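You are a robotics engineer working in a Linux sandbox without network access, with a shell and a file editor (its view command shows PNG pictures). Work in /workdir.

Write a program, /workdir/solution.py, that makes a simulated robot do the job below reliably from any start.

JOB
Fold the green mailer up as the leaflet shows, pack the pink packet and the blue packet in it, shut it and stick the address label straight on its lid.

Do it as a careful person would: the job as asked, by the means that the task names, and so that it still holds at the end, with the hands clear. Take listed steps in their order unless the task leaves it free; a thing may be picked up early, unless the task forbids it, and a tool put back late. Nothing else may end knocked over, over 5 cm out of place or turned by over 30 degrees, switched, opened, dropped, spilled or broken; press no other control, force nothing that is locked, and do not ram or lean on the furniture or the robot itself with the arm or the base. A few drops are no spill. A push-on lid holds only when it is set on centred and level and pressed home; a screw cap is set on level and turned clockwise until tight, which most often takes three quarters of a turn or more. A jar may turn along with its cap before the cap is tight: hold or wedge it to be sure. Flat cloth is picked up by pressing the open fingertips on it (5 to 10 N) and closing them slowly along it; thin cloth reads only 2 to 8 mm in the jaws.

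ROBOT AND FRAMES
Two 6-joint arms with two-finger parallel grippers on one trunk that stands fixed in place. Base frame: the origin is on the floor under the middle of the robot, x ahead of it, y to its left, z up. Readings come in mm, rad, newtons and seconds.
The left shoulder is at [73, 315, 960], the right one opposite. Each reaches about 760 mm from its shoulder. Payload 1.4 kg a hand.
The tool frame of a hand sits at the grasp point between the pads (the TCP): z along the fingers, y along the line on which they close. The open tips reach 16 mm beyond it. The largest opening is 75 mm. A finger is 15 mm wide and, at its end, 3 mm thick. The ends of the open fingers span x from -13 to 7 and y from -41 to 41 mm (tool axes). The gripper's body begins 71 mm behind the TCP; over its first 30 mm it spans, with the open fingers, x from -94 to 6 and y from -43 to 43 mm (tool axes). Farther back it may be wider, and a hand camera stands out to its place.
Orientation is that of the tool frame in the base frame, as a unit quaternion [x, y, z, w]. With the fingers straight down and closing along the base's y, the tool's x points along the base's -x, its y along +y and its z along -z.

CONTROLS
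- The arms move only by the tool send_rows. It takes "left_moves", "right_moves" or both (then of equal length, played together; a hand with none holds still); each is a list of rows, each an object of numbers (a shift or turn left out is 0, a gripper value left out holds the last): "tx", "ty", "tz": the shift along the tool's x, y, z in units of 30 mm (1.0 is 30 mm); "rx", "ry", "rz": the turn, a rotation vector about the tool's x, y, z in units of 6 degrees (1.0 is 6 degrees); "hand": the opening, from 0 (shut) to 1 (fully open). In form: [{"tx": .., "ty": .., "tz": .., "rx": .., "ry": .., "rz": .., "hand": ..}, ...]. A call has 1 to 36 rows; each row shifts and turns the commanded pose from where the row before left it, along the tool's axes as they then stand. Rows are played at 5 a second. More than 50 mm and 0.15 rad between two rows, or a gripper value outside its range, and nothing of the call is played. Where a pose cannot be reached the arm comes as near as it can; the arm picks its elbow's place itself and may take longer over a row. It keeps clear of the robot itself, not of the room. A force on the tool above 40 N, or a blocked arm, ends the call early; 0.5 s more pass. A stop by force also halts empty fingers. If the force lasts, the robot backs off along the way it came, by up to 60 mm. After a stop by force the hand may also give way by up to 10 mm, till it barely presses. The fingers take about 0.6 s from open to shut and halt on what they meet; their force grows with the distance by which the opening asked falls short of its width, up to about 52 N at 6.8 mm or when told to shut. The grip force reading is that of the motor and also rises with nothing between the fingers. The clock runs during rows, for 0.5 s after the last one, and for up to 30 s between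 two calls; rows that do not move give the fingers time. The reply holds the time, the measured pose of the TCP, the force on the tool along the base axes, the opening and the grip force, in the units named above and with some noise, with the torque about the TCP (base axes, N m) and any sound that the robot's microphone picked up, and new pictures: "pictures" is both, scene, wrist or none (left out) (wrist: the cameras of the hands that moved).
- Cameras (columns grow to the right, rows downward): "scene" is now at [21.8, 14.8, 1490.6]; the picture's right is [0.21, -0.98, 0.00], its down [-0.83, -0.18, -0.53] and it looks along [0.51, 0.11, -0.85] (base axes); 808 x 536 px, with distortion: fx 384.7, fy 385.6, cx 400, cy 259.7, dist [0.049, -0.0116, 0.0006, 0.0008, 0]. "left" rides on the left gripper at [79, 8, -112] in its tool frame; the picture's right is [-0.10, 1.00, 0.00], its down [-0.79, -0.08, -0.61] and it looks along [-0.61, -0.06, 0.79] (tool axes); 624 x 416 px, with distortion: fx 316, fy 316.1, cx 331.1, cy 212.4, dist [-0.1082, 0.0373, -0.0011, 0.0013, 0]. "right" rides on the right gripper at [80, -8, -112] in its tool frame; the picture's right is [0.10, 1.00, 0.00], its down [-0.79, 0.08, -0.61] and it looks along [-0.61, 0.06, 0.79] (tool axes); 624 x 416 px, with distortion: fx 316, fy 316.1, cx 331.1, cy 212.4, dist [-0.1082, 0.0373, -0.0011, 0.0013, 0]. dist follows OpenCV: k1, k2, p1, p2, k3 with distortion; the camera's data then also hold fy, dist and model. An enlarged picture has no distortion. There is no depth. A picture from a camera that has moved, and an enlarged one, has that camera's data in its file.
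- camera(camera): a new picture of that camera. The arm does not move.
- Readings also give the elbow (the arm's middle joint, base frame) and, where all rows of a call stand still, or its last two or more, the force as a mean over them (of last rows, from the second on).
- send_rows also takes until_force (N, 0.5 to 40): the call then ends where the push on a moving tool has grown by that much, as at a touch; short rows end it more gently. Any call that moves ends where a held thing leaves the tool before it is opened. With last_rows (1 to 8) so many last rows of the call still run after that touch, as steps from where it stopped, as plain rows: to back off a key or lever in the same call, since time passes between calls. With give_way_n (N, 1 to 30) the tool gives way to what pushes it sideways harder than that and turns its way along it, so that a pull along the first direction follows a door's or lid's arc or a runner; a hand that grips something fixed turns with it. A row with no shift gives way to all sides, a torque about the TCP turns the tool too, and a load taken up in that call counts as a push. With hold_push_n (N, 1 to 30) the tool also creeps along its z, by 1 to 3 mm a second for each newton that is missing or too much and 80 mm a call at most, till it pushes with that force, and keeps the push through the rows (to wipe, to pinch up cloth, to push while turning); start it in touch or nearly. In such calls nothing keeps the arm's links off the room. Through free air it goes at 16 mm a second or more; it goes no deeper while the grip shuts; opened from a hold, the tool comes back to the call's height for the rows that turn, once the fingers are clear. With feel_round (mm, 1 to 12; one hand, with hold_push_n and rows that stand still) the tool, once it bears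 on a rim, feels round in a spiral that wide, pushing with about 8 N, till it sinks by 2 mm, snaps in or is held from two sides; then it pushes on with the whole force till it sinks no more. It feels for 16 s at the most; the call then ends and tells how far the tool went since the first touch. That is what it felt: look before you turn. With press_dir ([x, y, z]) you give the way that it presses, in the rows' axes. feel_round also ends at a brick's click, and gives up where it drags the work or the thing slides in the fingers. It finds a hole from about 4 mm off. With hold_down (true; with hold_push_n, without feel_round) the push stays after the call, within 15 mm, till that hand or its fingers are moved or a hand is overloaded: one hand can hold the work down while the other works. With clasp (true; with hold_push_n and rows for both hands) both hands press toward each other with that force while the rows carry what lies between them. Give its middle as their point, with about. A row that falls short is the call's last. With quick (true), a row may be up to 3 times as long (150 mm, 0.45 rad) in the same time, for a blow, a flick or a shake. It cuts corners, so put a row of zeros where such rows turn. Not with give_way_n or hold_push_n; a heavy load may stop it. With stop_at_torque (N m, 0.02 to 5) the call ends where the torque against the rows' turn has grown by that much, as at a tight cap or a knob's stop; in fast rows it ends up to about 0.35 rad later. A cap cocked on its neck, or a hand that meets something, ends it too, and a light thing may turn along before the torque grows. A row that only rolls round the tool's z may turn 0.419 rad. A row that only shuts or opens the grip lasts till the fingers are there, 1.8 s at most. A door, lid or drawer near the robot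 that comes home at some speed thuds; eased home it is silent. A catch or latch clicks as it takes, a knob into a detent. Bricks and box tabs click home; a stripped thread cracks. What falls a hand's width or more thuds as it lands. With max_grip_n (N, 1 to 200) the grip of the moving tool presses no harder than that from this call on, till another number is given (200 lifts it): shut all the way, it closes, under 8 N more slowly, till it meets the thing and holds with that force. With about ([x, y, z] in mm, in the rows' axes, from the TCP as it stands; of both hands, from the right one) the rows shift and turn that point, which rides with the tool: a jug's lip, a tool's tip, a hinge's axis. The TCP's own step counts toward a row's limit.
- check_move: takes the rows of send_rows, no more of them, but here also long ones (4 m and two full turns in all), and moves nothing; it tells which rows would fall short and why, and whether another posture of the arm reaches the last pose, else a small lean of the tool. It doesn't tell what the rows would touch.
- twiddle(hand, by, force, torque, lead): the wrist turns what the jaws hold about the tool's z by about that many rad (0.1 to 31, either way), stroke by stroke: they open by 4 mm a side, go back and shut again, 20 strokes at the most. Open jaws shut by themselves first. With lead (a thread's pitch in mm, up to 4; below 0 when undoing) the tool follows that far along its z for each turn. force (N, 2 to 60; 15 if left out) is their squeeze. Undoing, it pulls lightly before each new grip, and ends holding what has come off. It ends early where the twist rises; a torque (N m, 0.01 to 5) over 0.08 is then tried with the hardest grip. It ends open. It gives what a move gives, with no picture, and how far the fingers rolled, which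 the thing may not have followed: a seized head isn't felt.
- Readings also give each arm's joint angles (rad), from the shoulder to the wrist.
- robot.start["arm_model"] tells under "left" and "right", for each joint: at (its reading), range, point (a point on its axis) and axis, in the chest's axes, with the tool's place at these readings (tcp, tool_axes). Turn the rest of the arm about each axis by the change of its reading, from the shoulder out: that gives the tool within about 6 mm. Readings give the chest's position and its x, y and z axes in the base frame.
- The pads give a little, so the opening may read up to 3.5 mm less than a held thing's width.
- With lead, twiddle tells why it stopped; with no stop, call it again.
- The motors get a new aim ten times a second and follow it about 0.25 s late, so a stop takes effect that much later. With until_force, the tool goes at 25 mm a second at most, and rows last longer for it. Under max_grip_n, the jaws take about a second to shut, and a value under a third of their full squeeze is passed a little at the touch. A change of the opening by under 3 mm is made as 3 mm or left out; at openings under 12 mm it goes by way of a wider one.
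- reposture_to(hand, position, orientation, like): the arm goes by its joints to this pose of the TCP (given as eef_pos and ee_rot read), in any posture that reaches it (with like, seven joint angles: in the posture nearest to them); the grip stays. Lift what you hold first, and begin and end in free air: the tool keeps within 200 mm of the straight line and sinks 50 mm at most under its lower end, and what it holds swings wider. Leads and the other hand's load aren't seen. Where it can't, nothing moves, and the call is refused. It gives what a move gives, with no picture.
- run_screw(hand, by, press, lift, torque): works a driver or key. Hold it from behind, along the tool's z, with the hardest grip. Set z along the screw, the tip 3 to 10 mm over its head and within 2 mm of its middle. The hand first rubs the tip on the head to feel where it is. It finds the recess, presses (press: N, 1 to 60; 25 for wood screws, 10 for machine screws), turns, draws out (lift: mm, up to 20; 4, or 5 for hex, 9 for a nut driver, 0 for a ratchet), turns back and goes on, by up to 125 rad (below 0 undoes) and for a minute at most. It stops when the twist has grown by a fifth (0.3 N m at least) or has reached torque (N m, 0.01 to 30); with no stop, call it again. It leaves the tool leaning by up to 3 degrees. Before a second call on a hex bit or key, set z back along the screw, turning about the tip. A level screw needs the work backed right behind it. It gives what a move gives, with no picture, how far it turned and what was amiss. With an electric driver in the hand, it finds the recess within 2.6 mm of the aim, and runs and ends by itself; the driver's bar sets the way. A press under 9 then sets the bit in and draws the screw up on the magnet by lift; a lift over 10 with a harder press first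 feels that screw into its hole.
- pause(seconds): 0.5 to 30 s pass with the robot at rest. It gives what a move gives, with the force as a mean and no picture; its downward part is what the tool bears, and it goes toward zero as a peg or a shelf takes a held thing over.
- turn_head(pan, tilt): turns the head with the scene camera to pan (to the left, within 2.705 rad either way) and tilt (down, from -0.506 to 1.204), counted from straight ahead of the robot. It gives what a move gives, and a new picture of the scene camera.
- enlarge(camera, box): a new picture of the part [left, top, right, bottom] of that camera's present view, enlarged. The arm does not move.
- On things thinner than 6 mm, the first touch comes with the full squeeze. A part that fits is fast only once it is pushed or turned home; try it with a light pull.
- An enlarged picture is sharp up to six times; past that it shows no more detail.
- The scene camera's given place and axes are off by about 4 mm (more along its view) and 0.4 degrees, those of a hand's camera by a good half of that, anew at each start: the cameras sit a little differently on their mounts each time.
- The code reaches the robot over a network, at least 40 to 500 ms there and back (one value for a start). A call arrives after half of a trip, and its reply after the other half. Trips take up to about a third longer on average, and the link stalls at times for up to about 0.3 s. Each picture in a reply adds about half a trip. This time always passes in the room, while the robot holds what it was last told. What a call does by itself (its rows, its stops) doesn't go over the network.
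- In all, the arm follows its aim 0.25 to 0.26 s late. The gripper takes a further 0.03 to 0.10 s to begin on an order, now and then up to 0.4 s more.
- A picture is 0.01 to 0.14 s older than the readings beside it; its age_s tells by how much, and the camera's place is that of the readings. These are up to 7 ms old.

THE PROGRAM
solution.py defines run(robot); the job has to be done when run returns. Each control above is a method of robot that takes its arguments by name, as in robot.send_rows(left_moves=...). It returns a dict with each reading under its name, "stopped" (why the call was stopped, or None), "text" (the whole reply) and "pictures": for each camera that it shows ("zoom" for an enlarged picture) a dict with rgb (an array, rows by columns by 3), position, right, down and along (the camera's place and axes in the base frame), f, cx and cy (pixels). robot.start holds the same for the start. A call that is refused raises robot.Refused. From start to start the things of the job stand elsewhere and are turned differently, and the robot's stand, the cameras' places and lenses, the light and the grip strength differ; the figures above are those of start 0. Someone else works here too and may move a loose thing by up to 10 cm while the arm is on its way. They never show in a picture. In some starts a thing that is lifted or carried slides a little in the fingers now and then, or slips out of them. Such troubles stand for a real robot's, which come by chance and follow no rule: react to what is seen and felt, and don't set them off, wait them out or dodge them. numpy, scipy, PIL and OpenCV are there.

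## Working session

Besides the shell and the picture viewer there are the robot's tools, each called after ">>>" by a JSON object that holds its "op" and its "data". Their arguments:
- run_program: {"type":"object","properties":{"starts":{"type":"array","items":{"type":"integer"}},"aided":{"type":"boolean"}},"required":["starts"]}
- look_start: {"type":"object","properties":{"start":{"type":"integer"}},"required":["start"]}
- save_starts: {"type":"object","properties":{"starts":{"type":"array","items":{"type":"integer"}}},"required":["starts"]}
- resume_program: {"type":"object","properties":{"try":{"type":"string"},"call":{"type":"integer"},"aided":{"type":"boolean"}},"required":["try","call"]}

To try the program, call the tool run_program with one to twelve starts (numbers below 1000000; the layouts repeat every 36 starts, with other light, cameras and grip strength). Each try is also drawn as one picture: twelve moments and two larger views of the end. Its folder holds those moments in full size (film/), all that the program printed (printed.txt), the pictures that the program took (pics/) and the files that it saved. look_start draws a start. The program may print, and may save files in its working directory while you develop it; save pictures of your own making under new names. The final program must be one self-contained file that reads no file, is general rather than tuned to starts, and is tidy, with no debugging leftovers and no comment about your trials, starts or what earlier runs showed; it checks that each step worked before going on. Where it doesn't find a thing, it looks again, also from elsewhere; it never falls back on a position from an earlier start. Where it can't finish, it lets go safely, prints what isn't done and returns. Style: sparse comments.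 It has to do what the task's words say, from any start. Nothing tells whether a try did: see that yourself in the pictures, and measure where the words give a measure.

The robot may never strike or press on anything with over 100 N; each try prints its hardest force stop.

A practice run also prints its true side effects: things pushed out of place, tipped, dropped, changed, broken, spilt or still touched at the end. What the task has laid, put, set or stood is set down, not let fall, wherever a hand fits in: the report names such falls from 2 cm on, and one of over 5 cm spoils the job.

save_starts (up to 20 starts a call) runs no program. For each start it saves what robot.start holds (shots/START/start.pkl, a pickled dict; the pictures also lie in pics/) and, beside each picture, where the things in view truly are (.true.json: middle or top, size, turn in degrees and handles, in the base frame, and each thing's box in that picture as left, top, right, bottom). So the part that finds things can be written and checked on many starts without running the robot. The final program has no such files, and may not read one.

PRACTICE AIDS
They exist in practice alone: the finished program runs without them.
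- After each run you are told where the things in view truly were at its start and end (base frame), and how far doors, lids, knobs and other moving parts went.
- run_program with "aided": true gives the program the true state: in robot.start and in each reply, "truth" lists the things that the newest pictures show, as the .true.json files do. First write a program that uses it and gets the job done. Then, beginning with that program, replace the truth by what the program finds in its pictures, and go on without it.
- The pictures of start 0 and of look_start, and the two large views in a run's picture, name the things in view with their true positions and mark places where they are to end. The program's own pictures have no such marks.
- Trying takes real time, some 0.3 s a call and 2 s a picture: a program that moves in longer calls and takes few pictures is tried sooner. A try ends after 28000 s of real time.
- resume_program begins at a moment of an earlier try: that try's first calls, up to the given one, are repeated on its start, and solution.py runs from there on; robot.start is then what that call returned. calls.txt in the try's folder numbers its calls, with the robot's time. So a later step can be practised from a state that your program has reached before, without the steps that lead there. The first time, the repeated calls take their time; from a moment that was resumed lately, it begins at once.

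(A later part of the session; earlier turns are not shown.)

```bash
cd /workdir; cat build.py; wc -l src/*.py
```

```text
"""build.py [extra parts] [@RUN[.start]:checkpoint ...] [-until] [limit=SECONDS]"""
import sys,glob,pickle
MAIN='core blank shape plan sight mover survey pack arrange fold lid label main'.split()
A=sys.argv[1:]; parts=MAIN+['dev3']+[a for a in A if a[0] not in '@-' and '=' not in a]; until=[a[1:] for a in A if a[0]=='-']; R={}
opt=dict(a.split('=') for a in A if '=' in a)
for a in A:
    if a[0]=='@':
        run,ck=a[1:].split(':'); run,_,start=run.partition('.'); d=glob.glob(f'/workdir/runs/{int(run):03d}_start{start or "*"}')[0]
        R[start]=(int(run),ck); print('resume',d,'call',pickle.load(open(f'{d}/ck_{ck}.pkl','rb'))[0])
s='\n\n'.join(open(f'/workdir/src/{n}.py').read() for n in parts)+f'\nRESUME={R!r}\nUNTIL={until[0] if until else None!r}\nLIMIT={opt.get("limit",6000)}\n'
open(opt.get('out','/workdir/solution.py'),'w').write(s)
   214 src/arrange.py
    79 src/blank.py
     5 src/cal25.py
   352 src/core.py
    74 src/dev.py
    79 src/dev2.py
   106 src/dev3.py
    15 src/e1.py
    44 src/e10.py
    23 src/e11.py
    52 src/e12.py
    20 src/e2.py
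    22 src/e3.py
    29 src/e4.py
    57 src/e5.py
    13 src/e6.py
    35 src/e7.py
    18 src/e8.py
    23 src/e9.py
    82 src/ex.py
    14 src/f1.py
   345 src/fold.py
    21 src/g1.py
     6 src/g2.py
    30 src/g3.py
    21 src/h1.py
    20 src/h2.py
    20 src/k1.py
   112 src/label.py
   194 src/lid.py
    79 src/main.py
   184 src/mover.py
    97 src/pack.py
   102 src/plan.py
    63 src/shape.py
   244 src/sight.py
   233 src/survey.py
    39 src/t0.py
     1 src/x1.py
    19 src/x2.py
  3186 total
```

```bash
cd /workdir && cat src/lid.py src/main.py src/pack.py; cat show.sh tmp/step.sh
```

```text
class Closer(Folder):
    """Packs and shuts the box."""

    def __init__(self, robot):
        super().__init__(robot)
        self.packed, self.wings_in = {}, set()

    def pack(self, colour):
        def course(lean, v, u):
            slot = self.place @ frame(turn([0, -side, 0], lean) @ turn(UP, 90), [side * u, v, CARD + 8 + 25 * sin(lean)])
            over = shifted(slot, 76 * slot[:3, 2])
            beside = self.place @ frame(turn(UP, 90), [math.copysign(205, apply(inverse(self.place), start[:3, 3])[0]), 0, 35])
            return [beside, shifted(blend(beside, over, 0.35), 40 * UP)] * (not inside) + [over, blend(over, slot, 0.7), slot]

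        self.rest()
        self.look()
        start = self.find(colour)
        inside = self.in_box(start)
        side, u = (-1, 57 - max(self.packed.values())) if self.packed else (1, 35)
        if not (self.packed and self.in_box(start, 68)):
            self.carry(colour, course, [(8, 0, 16), (4, 0, 9), (u, u - 1, u + 1)], self.plan if inside else self.prepare)
            self.look()
        if not self.in_box(self.loose[colour]):
            raise Failed(f"the {colour} packet is not in the mailer")
        self.packed[colour] = np.clip(apply(inverse(self.place), self.loose[colour][:3, 3])[0], 27, 38)
        del self.loose[colour]
        self.furnish()

    def present(self, what, side, make, ranges):
        """Plan a step along with the place of the box, and bring the box there with the hand that is to hold it."""
        def holder(*grip):
            return {self.hand(side): self.front_grip(self.place, {}, *grip, side)._replace(force=-6 * UP)}

        def stages(*settings):
            first, self.place = self.stage(holder(*settings[3:5])), self.spot(*settings[:3])
            later, self.place = make(holder(*settings[3:5]), *settings[5:]), first.place
            return [first, *later, self.stage({}, place=between(first.place, later[0].place, 0.5))]

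        ranges = [*SPOT[:2], (15 * side, -45, 45), (10, -20, 40), (30, 0, 45), *ranges]
        settings = self.plan(what, stages, ranges, [(0, y, *(liked for liked, _, _ in ranges[2:])) for y in (-170 * side, 100 * side)])
        self.slide(self.spot(*settings[:3]), side, *settings[3:5])
        self.glide(holder(*settings[3:5]), rows=3)
        self.glance()
        return settings[5:]

    def crease(self, flap, side):
        """Take a flap of the lid by its faces and twist it about its crease."""
        arm = self.hand(side)

        def twisted(angle, u, v, slant, ahead):
            angles = {**self.angles, flap: angle}
            pose = panel_pose(flap, angles) @ gripping(side * u, v, 90 + side * (90 + slant), -side)
            return Touch(self.place @ tipped(pose[:3, 3], crease_line(flap, angles)[1], max(0, ahead - angle)) @ pose, on=(flap,))

        def stages(holder, *grip):
            states = [(start, 60, 45), (start, 60, 0), (102, 0, 0), (56, 24, 0), (56, 24, 45)]
            touches = [twisted(angle, *grip) for angle, _, _ in states]
            return [self.stage({arm: backed(t, -away * t.pose[:3, 2], opening=opening), **holder}, {flap: angle})
                    for t, (angle, opening, away) in zip(touches, states)]

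        start = self.angles[flap]
        spot = [(30, 0, 48), (268, 260, 276), (60, 5, 90)] if flap == "tuck" else [(103, 97, 108), (190, 170, 200), (30, -10, 70)]
        grip = self.present("crease a flap of the lid", -side, stages, spot + [(0, 0, 35)])
        flat = twisted(start, *grip)
        self.grasp(arm, flat, -45 * flat.pose[:3, 2], 60)
        self.glide(*[{arm: twisted(angle, *grip)} for angle in np.linspace(start, 102, 11)])
        self.snap("twisted")
        self.robot.pause(seconds=3)
        self.glide(*[{arm: twisted(angle, *grip)} for angle in (87, 71, 56)])
        self.angles[flap] = 55
        self.leave(arm, -45 * arm.goal[:3, 2], 24)
        self.rest(arm)
        self.leave(self.hand(-side), 65 * UP, 24)

    def clamping(self, side, lid, u, v, slant, opening=0.0, place=None):
        """The hand on the lid and a wing that is folded onto it, one finger lying against the lid."""
        angles, place = {**self.angles, "lid": lid, ("wing", side): 172}, self.place if place is None else place
        grip = shifted(gripping(side * u, v, 90 + side * (90 + slant), -side), max(2, opening / 2 - 4) * UP)
        return self.stage({self.hand(side): Touch(place @ panel_pose("lid", angles) @ grip, opening, on=("lid", ("wing", side)))}, angles, place)

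    def unclamping(self, side, lid, grip, place=None):
        stage = self.clamping(side, lid, *grip, 70, place)
        return [stage._replace(hands={arm: backed(t, k * side * stage.place[:3, 0]) for arm, t in stage.hands.items()}) for k in (0, 55)]

    def flatten_wing(self, side):
        """Fold a creased wing right onto the lid, so that it will stay past the square. The left hand also bends the lid forward."""
        arm, other, lid = self.hand(side), self.hand(-side), self.angles["lid"]

        def pushing(away, force, *grip):
            outward = side * self.place[:3, 0]
            return {arm: backed(self.clamping(side, lid, *grip).hands[arm], away * outward, opening=64, force=-force * outward)}

        def stages(holder, *grip):
            pushes = [self.clamping(side, lid, *grip)._replace(hands={**pushing(away, 0, *grip), **holder}) for away in (68, 0)]
            return [*pushes, self.clamping(side, lid if side > 0 else 45, *grip)]

        grip = self.present("flatten a wing", -side, stages, [(44, 38, 48), (190, 176, 200), (0, -30, 30)])
        self.travel(arm, pushing(68, 0, *grip)[arm])
        self.glide(*[pushing(*state, *grip) for state in ((54, 0), (27, 3.5), (0, 2.5))], step=7)
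        self.snap("pushed")
        self.hold(arm, 1, 0)
        self.glide(self.clamping(side, lid, *grip).hands, rows=2)
        if not 4 < arm.opening < 12:
            raise Failed("a wing did not fold")
        self.angles["wing", side] = 100
        self.wings_in.add(side)
        if side < 0:
            self.leave(other, 65 * UP, 24)
            self.rest(other)
            self.swing_lid(grip)
        self.glide(*[stage.hands for stage in self.unclamping(side, self.angles["lid"], grip)], rows=8)
        if side > 0:
            self.leave(other, 65 * UP, 24)

    def swing_lid(self, grip):
        left, angles = self.left, np.linspace(self.angles["lid"], 45, 12)
        self.glide(*[{left: self.clamping(-1, angle, *grip).hands[left]._replace(force=-2.5 * UP)} for angle in angles])
        self.snap("swung")
        self.robot.pause(seconds=4)
        spot = self.plan("let the lid go", lambda *s: self.unclamping(-1, 16, grip, self.spot(*s)), [*SPOT[:2], (28, 0, 45)])
        self.glide(*[self.clamping(-1, angle, *grip).hands for angle in (36, 26, 16)])
        self.place, self.angles["lid"] = self.spot(*spot), 16
        self.glide(self.clamping(-1, 16, *grip).hands, rows=8)

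    def shut_lid(self):
        """With the left hand as a stop behind the box, one right finger bends the tuck in and the other lowers the lid."""
        left, right = self.arms
        lid, rest = self.angles["lid"], np.clip(self.angles["tuck"], 52, 72)
        if lid < 8:
            self.wings_in.clear()
            raise Failed("a wing has caught on a side wall")

        def stopping(u, *lean):
            return Touch(self.place @ posed(leaning(*lean, -1), [u, 63, 44]), on=("back", "lid"))

        def tucking(angle, tuck, depth, u, lean, back):
            moments = {"lid": 0.6 * crease_moment("lid", angle, lid) + np.interp(angle, [43, 62], [0, 240]), "tuck": 0.85 * crease_moment("tuck", tuck, rest)}
            touch = self.nudging({"lid": angle, "tuck": tuck}, "tuck", u, depth, turn([-1, 0, 0], back) @ leaning(lean, 0, 90), 50, 1, 2, moments)
            touch = touch._replace(on=("lid", "tuck"))
            return touch._replace(axes=touch.axes[[1, 0, 2]], free=1) if tuck > 105 else touch

        def shutting(angle, push, u, lean, _):
            back, opening = np.interp(angle, [76, 80], [-9, -3]), np.interp(angle, [76, 80], [50, 72])
            touch = self.nudging({"lid": angle}, "lid", u, 45, turn([-1, 0, 0], back) @ leaning(lean, 0, 90), opening, -1, 2)
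            return touch._replace(force=-push * UP, on=("lid", "tuck"))

        def stages(*settings):
            hand, stop = settings[:3], stopping(settings[0], *settings[3:])
            first = self.stage({right: backed(tucking(*course[0], *hand), 30 * UP), left: backed(stop, 25 * self.place[:3, 1] + 15 * UP)})
            later = [self.stage({right: tucking(*state, *hand), left: stop}, {"lid": state[0], "tuck": state[1]}) for state in course[3::4]]
            return [first, *later, self.stage({right: shutting(90, 12, *hand), left: stop}, {"lid": 90, "tuck": 90})]

        course = [(*state, 11) for state in [*np.linspace((lid, rest), (40, rest + 14), 4), (42, 82), (44, 92), (45, 102)]]
        course += [(46, 112, 14), (52, 112, 16), (58, 112, 18), (63, 112, 18), (66, 112, 18)]
        settings = self.prepare("shut the lid", stages, [(18, 14, 30), (20, 0, 45), (-26, -40, -15), (55, 20, 75), (25, 10, 50), (80, -90, 130)])
        hand, stop, behind = settings[:3], stopping(settings[0], *settings[3:]), self.place[:3, 1]
        self.approach(left, stop, 25 * behind + 15 * UP, self.glance)
        self.glance()
        self.approach(right, backed(tucking(*course[0], *hand), 8 * UP), 30 * UP)
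        steps = [{right: tucking(*state, *hand)} for state in course]
        self.guide(steps[:5], limit=1)
        self.glide({left: stop._replace(force=-4 * behind), **steps[5]}, rows=4)
        self.snap("tuck", "right")
        self.glide(steps[6], rows=3)
        self.guide(steps[7:], limit=4, give=2)
        self.snap("tuck", "right")
        self.angles["lid"], self.angles["tuck"] = 70, 102
        self.glide(*[{left: backed(stop, 6 * behind), right: shutting(angle, 5, *hand)} for angle in (76, 80)], rows=5)
        self.snap("free", "right")
        self.guide([{right: shutting(angle, 4, *hand)} for angle in (84, 89)], limit=6)
        self.angles["lid"], self.angles["tuck"] = 85, 93
        self.push_home(right, shutting(90, 0, *hand))
        self.leave(left, 25 * behind + 15 * UP)

    def push_home(self, arm, touch):
        for push in (12, 17, 22):
            self.glide({arm: touch._replace(force=-push * UP)}, rows=4)
            self.take(self.robot.pause(seconds=8))
            self.snap("pressed", arm.name)
            self.noted("home", arm.miss(touch.at), arm.force)
            if arm.miss(touch.at)[2] > -4:
                self.angles.update(dict.fromkeys(["lid", "tuck", ("wing", 1), ("wing", -1)], 90))
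                break
        self.leave(arm, 70 * UP)

    def press_lid(self):
        def pressing(side, *lean):
            return {self.hand(side): Touch(self.place @ posed(leaning(*lean, side), [0, -30, 68]), force=-8 * UP, on=("lid", "tuck"))}

        settings = self.plan("press the lid", lambda *s: [self.stage(pressing(*s))], PIN[1:], ways=[(1,), (-1,)])
        (arm, touch), = pressing(*settings).items()
        self.travel(arm, backed(touch, 70 * UP))
        self.glide({arm: touch}, step=5)
        self.push_home(arm, touch)
SIDES = {1: "right", -1: "left"}


class Worker(Labeller):
    def __init__(self, robot):
        super().__init__(robot)
        self.tries = Counter()

    def remaining(self):
        """The steps still to be done, each with its name and the creases that it works on, or None if the next follows at once."""
        angles = self.angles
        if not self.sightings:
            yield "find the things", self.calibrate, []
        if len(self.contacts) < 2:
            yield "lay the blank out", self.lay_out, []
        if angles["front"] < 12.5 - 1.5 * self.tries["lift the front wall"]:
            yield "lift the front wall", self.lift_front, ["front"]
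        for wall, action, more in (("front", self.raise_front, []), ("back", self.raise_back, ["base"])):
            if angles[wall] < (76 if angles["back"] < 40 else 66) and max(angles[wall + " ear", side] for side in SIDES) < 40:
                yield f"raise the {wall} wall", action, [*more, wall, (wall + " ear", 1), (wall + " ear", -1)]
        for side in (-1, 1):
            for wall in ("back", "front"):
                if angles[wall + " ear", side] < 65 and angles["outer", side] < 15:
                    yield f"fold the {SIDES[side]} {wall} ear", partial(self.fold_ear, wall, side), [(wall + " ear", side)]
        for side in (1, -1):
            bent = angles["outer", side] > 19 - 3 * self.tries[f"bend the {SIDES[side]} side up"]
            stooping = angles["back"] < (82 if bent else 86) - 3 * self.tries["stand the back wall up"]
            if stooping and angles["top", -1] < 20:
                yield "stand the back wall up", self.stand_back, []
            if not bent:
                yield f"bend the {SIDES[side]} side up", partial(self.rock, side), [("outer", side)]
            if not self.locked(side):
                yield f"lock the {SIDES[side]} side", partial(self.roll_side, side), [(part, side) for part in ("outer", "top", "inner")]
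        for colour in PACKETS:
            if colour not in self.packed:
                yield f"pack the {colour} packet", partial(self.pack, colour), []
        if angles["lid"] < 61:
            for name, flap, side in (("right wing", ("wing", 1), 1), ("left wing", ("wing", -1), -1), ("tuck flap", "tuck", -1)):
                if angles[flap] < 40 and angles["lid"] < 3 and not self.wings_in:
                    yield f"crease the {name}", partial(self.crease, flap, side), [flap]
            for side in SIDES:
                if side not in self.wings_in:
                    yield f"fold the {SIDES[side]} wing in", partial(self.flatten_wing, side), ["lid"]
            yield "tuck the lid in", self.shut_lid, ["lid", "tuck"]
        if angles["lid"] < 90:
            yield "press the lid shut", self.press_lid, ["lid"]
        if not self.label_hold:
            yield "take the label", self.take_label, None
        if not self.label_laid:
            yield "stick the label on", self.lay_label, []
        if not self.label_rubbed:
            yield "rub the label down", self.rub_label, []

    def work(self):
        while step := next(self.remaining(), None):
            name, action, creases = step
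            self.tries[name] += 1
            if self.tries[name] > 5:
                raise Failed(f"five tries to {name} have failed")
            self.noted("step", name)
            try:
                action()
                if creases is None:
                    continue
                self.rest()
            except (Failed, self.robot.Refused) as failure:
                print(f"Could not {name}: {failure}.")
                self.noted("failed", failure)
                self.withdraw(*self.arms)
            self.look(*creases or [])


def run(robot):
    worker = Worker(robot)
    try:
        worker.work()
    except (Failed, robot.Refused) as failure:
        worker.withdraw(*worker.arms)
        print(f"Stopped, as {failure}. Not done: {', '.join(name for name, _, _ in worker.remaining())}.")
FINGERTIP = [(0, -90, 90), (0, -20, 25), (0, -20, 20)]


def fingertip(arm, point, yaw=0.0, pitch=0.0, roll=0.0):
    """Shut fingers on a point, with the wrist right above it as far as the arm reaches."""
    out = point - arm.shoulder
    R = attitude(math.degrees(math.atan2(out[1], out[0])), pitch + np.interp(math.hypot(*out[:2]), [430, 650], [10, 50]), roll)
    return Touch(posed(R @ turn(UP, yaw), point), near=25)


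def packet_grip(pose, pitch, opening=0.0):
    return Touch(pose @ posed(attitude(0, pitch), [6 * sin(pitch), 0, 5 * abs(sin(pitch)) - 4]), opening, on=("base", ("inner", -1), ("outer", -1)))


class Carrier(Surveyor):
    """Carries the packets."""

    def rake(self, colour):
        """Draw a packet that can't be gripped where it lies toward the open, with a fingertip on its far half."""
        start = self.loose[colour]
        arm = self.hand(-start[1, 3])
        goal = self.place[:2, 3] if self.in_box(start) else [400, arm.side * max(260, 240 + arm.side * self.place[1, 3])]
        way, length = unit([*goal - start[:2, 3], 0]), min(70, math.dist(goal, start[:2, 3]))
        top = apply(start, [22 * np.sign(-way @ start[:3, 0]), 0, 9])
        ends = top, top + length * way
        self.furnish(colour)
        lean = self.plan(f"reach the {colour} packet", lambda *s: [self.stage({arm: fingertip(arm, point, *s)}) for point in ends], FINGERTIP)
        self.furnish()
        first, last = (fingertip(arm, point, *lean)._replace(force=pull * way - 4 * UP) for point, pull in zip(ends, (0, 2)))
        self.press({arm: first})
        self.glide({arm: last}, step=6)
        self.leave(arm, 40 * UP)
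        self.rest(arm)

    def carry(self, colour, course, ranges, plan):
        """Take the packet low over the table and through the poses that course(*settings) gives, and set it down at the last."""
        start = self.find(colour)
        lift = 80 if self.in_box(start) else 26

        def touches(side, taken, laid, pitch, *settings):
            first = start @ frame(turn(UP, taken))
            poses = [first, shifted(first, lift * UP)] + [T @ frame(turn(UP, laid)) for T in course(*settings)]
            grips = [packet_grip(T, pitch, 52) for T in poses]
            ends = [grips[0]._replace(opening=68), grips[-1]._replace(opening=57)]
            return [backed(ends[0], -45 * ends[0].pose[:3, 2]), ends[0], *grips[1:], ends[1], backed(ends[1], -75 * ends[1].pose[:3, 2])]

        def stages(side, *settings):
            return [self.stage({self.hand(side): touch}) for touch in touches(side, *settings)]

        def twist(way):
            side, taken, laid = way
            middle = [liked for liked, _, _ in ranges]
            return sum(abs(self.hand(side).solve(t.pose)[5]) for t in touches(*way, 0, *middle)[1::3]) + 3 * (side * start[1, 3] > 0)

        self.furnish(colour)
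        ways = sorted(((side, taken, laid) for side in (-1, 1) for taken in (0, 180) for laid in (0, 180)), key=twist)[:3]
        try:
            settings = plan(f"carry the {colour} packet", stages, [(15, -35, 50)] + ranges, ways=ways)
        except NoRoom:
            self.rake(colour)
            raise
        arm, (above, around, *held, opened, clear) = self.hand(settings[0]), touches(*settings)
        self.furnish()
        self.rest(self.hand(arm.side))
        self.travel(arm, above)
        self.settle(arm, tries=2)
        view = self.hand_view(arm)
        seen, score = match(view, packet_clues(colour), start, range(-30, 31, 3), 40, 2)
        self.noted("hover", colour, view, seen, score)
        if score < 0.25 or gap(seen, start)[0] > 14:
            raise Failed(f"the {colour} packet was moved")
        self.glide({arm: around}, step=8)
        self.hold(arm, 1, 0, max_grip_n=6)
        for i, touch in enumerate(held):
            if not 12 < arm.opening < 56:
                raise Failed(f"the {colour} packet is not in the fingers")
            try:
                self.glide({arm: touch._replace(opening=0)}, step=7 if touch is held[-1] else 15)
                if len(held) - i in (2, 3):
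                    self.settle(arm, tries=3)
            except Failed:
                self.glide(*[{arm: passed._replace(opening=0)} for passed in [around, *held[:i]][::-1]], step=10)
                raise
        kept = arm.opening > 12
        self.snap("set", arm.name)
        self.noted("set", arm.miss())
        self.hold(arm, 2, opened.opening / WIDEST)
        self.glide({arm: clear}, step=10, max_grip_n=200)
        self.loose[colour] = course(*settings[4:])[-1]
        self.furnish()
        self.rest()
        self.find(colour)
        if not kept:
            raise Failed(f"the {colour} packet slipped from the fingers")

    def in_box(self, pose, width=88):
        return self.angles["inner", 1] > 80 and (np.abs(apply(inverse(self.place) @ pose, PACKET)[:, :2]) < [width, 66]).all()
# show.sh RUN START FROM [TO] [all]: log of steps FROM..TO
awk -v a=$3 -v b=${4:-$3} '/^==/{n=$2} n>=a&&n<=b' /workdir/runs/$(printf %03d $1)_start$2/log.txt | grep -v '^!! [0-9.]* stops so far[^|]*$' | ( [ -n "$5" ] && cat || grep -v "^     [lr] miss" ) | sed 's/stops so far[^|]*| //; s/; the commanded pose is now.*//' | cut -c1-${W:-200}
# step.sh RUN START "name": the log of all steps with that name
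awk -v p="$3" '/^==/{on=index($0,p)} on' /workdir/runs/$(printf %03d $1)_start$2/log.txt
```

```bash
cd /workdir && grep -n "^@" runs/095_start51/log.txt | cut -c1-120; grep -n "^@" runs/095_start57/log.txt | cut -c1-120; grep -c "REST OFF" runs/095_start*/log.txt
```

```text
runs/095_start36/log.txt:0
runs/095_start51/log.txt:0
runs/095_start52/log.txt:0
runs/095_start53/log.txt:0
runs/095_start55/log.txt:0
runs/095_start57/log.txt:0
runs/095_start58/log.txt:0
runs/095_start59/log.txt:1
runs/095_start60/log.txt:0
runs/095_start64/log.txt:0
runs/095_start70/log.txt:0
runs/095_start71/log.txt:0
```

```bash
cd /workdir && grep "^==" runs/095_start51/log.txt | cut -c1-120; W=200 sh show.sh 95 51 20 24; grep -B3 -A3 "REST OFF" runs/095_start59/log.txt | cut -c1-200
```

```text
== 0 find the things | call 1 t 0.0 real 3 cpu 0
== 1 lay the blank out | call 68 t 149.0 real 174 cpu 7
== 2 lift the front wall | call 180 t 411.9 real 497 cpu 16
== 3 lift the front wall | call 198 t 448.1 real 550 cpu 17
== 4 raise the front wall | call 216 t 484.4 real 599 cpu 18
== 5 raise the back wall | call 254 t 565.4 real 724 cpu 21
== 6 fold the left back ear | call 312 t 690.8 real 1031 cpu 28
== 7 fold the left front ear | call 352 t 783.1 real 1193 cpu 42
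== 8 fold the right back ear | call 380 t 844.1 real 1302 cpu 46
== 9 fold the right front ear | call 421 t 939.5 real 1480 cpu 62
== 10 stand the back wall up | call 464 t 1035.9 real 1638 cpu 77
== 11 bend the right side up | call 476 t 1058.0 real 1668 cpu 77
== 12 lock the right side | call 490 t 1091.8 real 1723 cpu 78
== 13 bend the left side up | call 552 t 1199.0 real 1942 cpu 81
== 14 lock the left side | call 564 t 1227.8 real 2005 cpu 82
== 15 pack the pink packet | call 622 t 1332.0 real 2224 cpu 86
== 16 pack the blue packet | call 647 t 1375.2 real 2293 cpu 89
== 17 crease the right wing | call 674 t 1418.1 real 2354 cpu 90
== 18 crease the left wing | call 702 t 1475.9 real 2496 cpu 91
== 19 crease the tuck flap | call 728 t 1533.1 real 2635 cpu 93
== 20 fold the right wing in | call 752 t 1588.2 real 2779 cpu 96
== 21 fold the left wing in | call 775 t 1641.4 real 2900 cpu 97
== 22 tuck the lid in | call 805 t 1716.9 real 3074 cpu 99
== 23 press the lid shut | call 845 t 1793.6 real 3213 cpu 102
== 24 press the lid shut | call 854 t 1821.8 real 3253 cpu 103
== 25 press the lid shut | call 863 t 1849.5 real 3290 cpu 103
== 26 press the lid shut | call 872 t 1877.4 real 3324 cpu 103
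== 27 press the lid shut | call 881 t 1905.3 real 3365 cpu 104
== 20 fold the right wing in | call 752 t 1588.2 real 2779 cpu 96
  plan flatten a wing [12, 72, -10, 10, 30, 47, 182, 4] {}
  glance s144 202 4 [382, -2, 740] -71 true [376, -2, 741] -71 
  glance s145 154 6 [375, 73, 740] -100 true [370, 72, 742] -100 
* s146 pushed [369, 72, 741] -100 Rw=134 lid=-32 tuck=56 open [2.0, 64.0]
  look s147 327 6 [375, 74, 740] -100 true [369, 72, 741] -100 Lw=56 tuck=56
== 21 fold the left wing in | call 775 t 1641.4 real 2900 cpu 97
  plan flatten a wing [11, -190, 2, 10, 30, 48, 183, 3] {}
  glance s148 192 5 [375, 75, 740] -100 true [369, 72, 741] -100 
  glance s149 174 7 [374, -190, 740] -88 true [368, -190, 742] -88 
* s150 pushed [369, -191, 741] -89 Lw=132 lid=-32 tuck=56 open [63.7, 2.0]
* s151 swung [368, -191, 743] -88 tilt 1 Lw=172 Rw=95 lid=44 tuck=56 open [6.3, 0.0]
  plan let the lid go [15, -190, 5] {}
  look s152 299 9 [382, -193, 740] -82 true [376, -192, 741] -82 Lw=103 Rw=95 lid=15 tuck=56
== 22 tuck the lid in | call 805 t 1716.9 real 3074 cpu 99
  plan shut the lid [18, 20, -26, 73, 12, 18] {}
  glance s153 270 10 [382, -193, 740] -82 true [376, -192, 741] -82 Lw=103 Rw=95 lid=15
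  glance s154 256 11 [380, -193, 740] -83 true [374, -193, 741] -83 Lw=103 Rw=95 lid=14
* s155 tuck [368, -194, 741] -82 Lw=103 Rw=95 lid=47 tuck=95 open [0.0, 50.5]
* s156 tuck [368, -193, 742] -82 Rw=95 lid=67 tuck=115 open [0.0, 49.5]
* s157 free [366, -193, 741] -83 Rw=95 lid=82 tuck=97 open [0.0, 72.6]
* s158 pressed [366, -193, 741] -83 Rw=95 open [0.0, 72.6]
  home [1. 1. 2.] [ 1. -0. 12.]
  look s159 277 48 [371, -194, 740] -83 true [366, -193, 741] -83 Rw=95(90) lid=91(69) tuck=88(79)
== 23 press the lid shut | call 845 t 1793.6 real 3213 cpu 102
  plan press the lid [1, 35, 0, 90] {}
* s160 pressed [366, -193, 741] -83 Lw=103 Rw=95 open [0.0, 0.0]
  home [8. 6. 2.] [ 0. -2. 15.]
  look s161 276 49 [371, -193, 740] -83 true [366, -192, 741] -83 Rw=95(90) lid=91(69) tuck=88(79)
== 24 press the lid shut | call 854 t 1821.8 real 3253 cpu 103
  plan press the lid [1, 35, 0, 90] {}
* s162 pressed [366, -192, 741] -83 Lw=103 Rw=95 open [0.0, 0.0]
  home [11.  7.  3.] [-1. -2. 15.]
  look s163 273 48 [372, -192, 740] -83 true [367, -191, 741] -83 Rw=95(90) lid=91(68) tuck=88(78)
* s047 shut [367, -98, 741] -90 front=9 open [0.0, 71.4]
!! 298.8 stopped in row 10 (right hand): the force on the tool passed its limit at 40 N (the readings are from after the stop); the commanded pose is now the measured one
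* s048 tipped [368, -98, 742] -90 front=16 open [0.0, 61.5]
  REST OFF right 15 2.2
  look s049 339 0 [367, -103, 740] -91 true [369, -98, 742] -90 front=16
== 4 raise the front wall | call 141 t 306.6 real 368 cpu 12
  elsewhere raise the front wall -5.0 7.0 [ 64. -82. -12.]
```

```bash
cd /workdir && grep "^==" runs/095_start57/log.txt | cut -c1-120; W=200 sh show.sh 95 57 18 20; ls runs/095_start51 | grep -v ck_ | tail -30; ls runs/095_start57 | grep -v ck_ | tail -12
```

```text
== 0 find the things | call 1 t 0.0 real 2 cpu 0
== 1 lay the blank out | call 65 t 133.4 real 151 cpu 6
== 2 lift the front wall | call 150 t 332.8 real 402 cpu 14
== 3 raise the front wall | call 167 t 366.8 real 450 cpu 14
== 4 raise the front wall | call 202 t 423.3 real 540 cpu 17
== 5 raise the back wall | call 233 t 492.5 real 655 cpu 18
== 6 fold the left back ear | call 304 t 620.3 real 924 cpu 28
== 7 fold the left front ear | call 336 t 681.0 real 1028 cpu 33
== 8 fold the right back ear | call 375 t 767.3 real 1177 cpu 48
== 9 fold the right front ear | call 408 t 834.0 real 1297 cpu 59
== 10 stand the back wall up | call 451 t 924.3 real 1477 cpu 73
== 11 stand the back wall up | call 461 t 943.5 real 1509 cpu 74
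== 12 stand the back wall up | call 473 t 964.4 real 1543 cpu 75
== 13 stand the back wall up | call 484 t 984.4 real 1572 cpu 75
== 14 stand the back wall up | call 495 t 1004.2 real 1597 cpu 76
== 15 bend the right side up | call 506 t 1023.9 real 1628 cpu 76
== 16 lock the right side | call 520 t 1056.1 real 1685 cpu 77
== 17 bend the left side up | call 580 t 1155.2 real 1892 cpu 82
== 18 lock the left side | call 594 t 1184.7 real 1949 cpu 82
== 19 pack the pink packet | call 667 t 1312.8 real 2217 cpu 92
== 18 lock the left side | call 594 t 1184.7 real 1949 cpu 82
  elsewhere roll a side wall -26.0 8.0 [  42. -156.   14.]
  plan move the box [1, 0, 0, 0, 0, 0] {}
  glance s111 173 36 [385, 27, 740] -67 true [384, 28, 741] -68 Lbe=81(86) Lfe=84(89) Lo=31 back=88(76) front=89(95) lid=-17(0)
  look s112 372 62 [406, -154, 740] -76 true [404, -152, 741] -76 lid=-17(0)
  plan roll a side wall [20, -23, 13, 38, 1, 90] {}
  glance s113 312 47 [407, -156, 740] -74 true [405, -154, 741] -75 Lbe=81 Lfe=84 Lo=31 back=88(74) lid=-20(0)
* s114 up [405, -154, 741] -75 Li=8 Lt=9 open [69.8, 0.0]
* s115 over [405, -154, 741] -75 Li=7 Lo=87 Lt=85 open [67.0, 0.0]
* s116 rolled [405, -154, 741] -75 Li=47 Lt=98 open [37.8, 0.0]
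* s117 squeezed [408, -151, 741] -73 Li=107 Lt=73 open [8.6, 0.0]
!! 1266.7 heard: click, click
  seat 18 [-4. -2. -4.] [-1. -0. 16.]
* s118 clicked [408, -151, 741] -73 Li=99 Lt=81 open [9.4, 0.0]
  look s119 263 120 [410, -153, 740] -72 true [408, -151, 741] -73 lid=-18(0)
  look s120 263 120 [410, -153, 740] -72 true [408, -151, 741] -73 lid=-18(0)
  look s121 64 182 [721, 362, 740] 2 true [408, -151, 741] -73 
  look s122 173 207 [436, -145, 740] -72 true [408, -151, 741] -73 lid=-18(0)
  look s123 213 107 [409, -153, 740] -72 true [408, -151, 741] -73 lid=-18(0)
  look s124 60 4 [409, -153, 740] -73 true [408, -151, 741] -73 lid=-18(0)
== 19 pack the pink packet | call 667 t 1312.8 real 2217 cpu 92
  look s125 264 119 [410, -153, 740] -72 true [408, -151, 741] -73 lid=-18(0)
  look s126 263 120 [410, -153, 740] -72 true [408, -151, 741] -73 lid=-18(0)
  look s127 64 180 [720, 362, 740] 3 true [408, -151, 741] -73 
  look s128 175 204 [436, -145, 740] -72 true [408, -151, 741] -73 lid=-18(0)
  look s129 212 108 [409, -153, 740] -73 true [408, -151, 741] -73 lid=-18(0)
  look s130 69 2 [409, -153, 740] -72 true [408, -151, 741] -73 lid=-18(0)
  find s131 pink [318, 283, 747] 177 1.61 true [316, 284, 749] 180
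  find s132 pink [318, 283, 747] 180 1.60 true [316, 284, 749] 180
  elsewhere carry the pink packet -5.0 -1.0 [  -0. -144.   24.]
  plan move the box [1, 0, 0, 0, 0, 0] {}
  glance s133 109 76 [410, -153, 740] -73 true [408, -151, 741] -73 lid=-18(0)
  look s134 225 101 [366, -144, 740] -66 true [364, -142, 741] -66 lid=-18(0)
  look s135 226 101 [366, -144, 740] -66 true [364, -142, 741] -66 lid=-18(0)
  look s136 225 101 [366, -144, 740] -66 true [364, -142, 741] -66 
  look s137 116 215 [381, -105, 740] -156 true [364, -142, 741] -66 lid=-18(0)
  look s138 226 82 [366, -144, 740] -66 true [364, -142, 741] -66 lid=-18(0)
  plan carry the pink packet [-1, 180, 180, 14, 15, 3, 34] {'left card': (-1, 8), 'left fingers': (4, 9)}
  hover s139 pink [318, 281, 747] -177 1.48 true [316, 284, 749] 180
* s140 set [392, -167, 741] -91  open [49.9, 0.0]
  set [ -3.   4. -21.]
  route left 48 [0, 2, 6, 1]
  find s141 pink [386, -164, 757] 174 0.83 true [379, -162, 752] -4
  look s142 209 113 [395, -161, 740] -96 true [393, -159, 741] -96 lid=-19(0)
  look s143 160 158 [427, -164, 740] -96 true [393, -159, 741] -96 lid=-19(0)
  look s144 0 326 [650, -276, 740] 168 true [393, -159, 741] -96 lid=-19(0)
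  look s145 37 300 [464, -199, 740] -44 true [393, -159, 741] -96 lid=-19(0)
  look s146 88 237 [497, -125, 740] -164 true [393, -159, 741] -96 lid=-19(0)
  look s147 0 0 [482, -245, 740] 126 true [393, -159, 741] -96 lid=-19(0)
FAILED the mailer is not to be seen
* s148 failed [393, -159, 741] -96 lid=-19 open [0.0, 0.0]
  look s149 209 113 [395, -161, 740] -96 true [393, -159, 741] -96 lid=-19(0)
  look s150 158 160 [427, -164, 740] -96 true [393, -159, 741] -96 lid=-19(0)
  look s151 62 178 [720, 362, 740] 3 true [393, -159, 741] -96 lid=-19(0)
  look s152 81 268 [515, -234, 740] -50 true [393, -159, 741] -96 lid=-19(0)
  look s153 86 240 [496, -125, 740] -165 true [393, -159, 741] -96 lid=-19(0)
  look s154 35 15 [393, -182, 740] 85 true [393, -159, 741] -96 lid=-19(0)
GAVE UP the mailer is not to be seen
s141_glance.jpg
s142_twisted.jpg
s143_look.jpg
s144_glance.jpg
s145_glance.jpg
s146_pushed.jpg
s147_look.jpg
s148_glance.jpg
s149_glance.jpg
s150_pushed.jpg
s151_swung.jpg
s152_look.jpg
s153_glance.jpg
s154_glance.jpg
s155_tuck.jpg
s156_tuck.jpg
s157_free.jpg
s158_pressed.jpg
s159_look.jpg
s160_pressed.jpg
s161_look.jpg
s162_pressed.jpg
s163_look.jpg
s164_pressed.jpg
s165_look.jpg
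s166_pressed.jpg
s167_look.jpg
s168_pressed.jpg
s169_look.jpg
solution.py
s144_look.jpg
s145_look.jpg
s146_look.jpg
s147_look.jpg
s148_failed.jpg
s149_look.jpg
s150_look.jpg
s151_look.jpg
s152_look.jpg
s153_look.jpg
s154_look.jpg
solution.py
```

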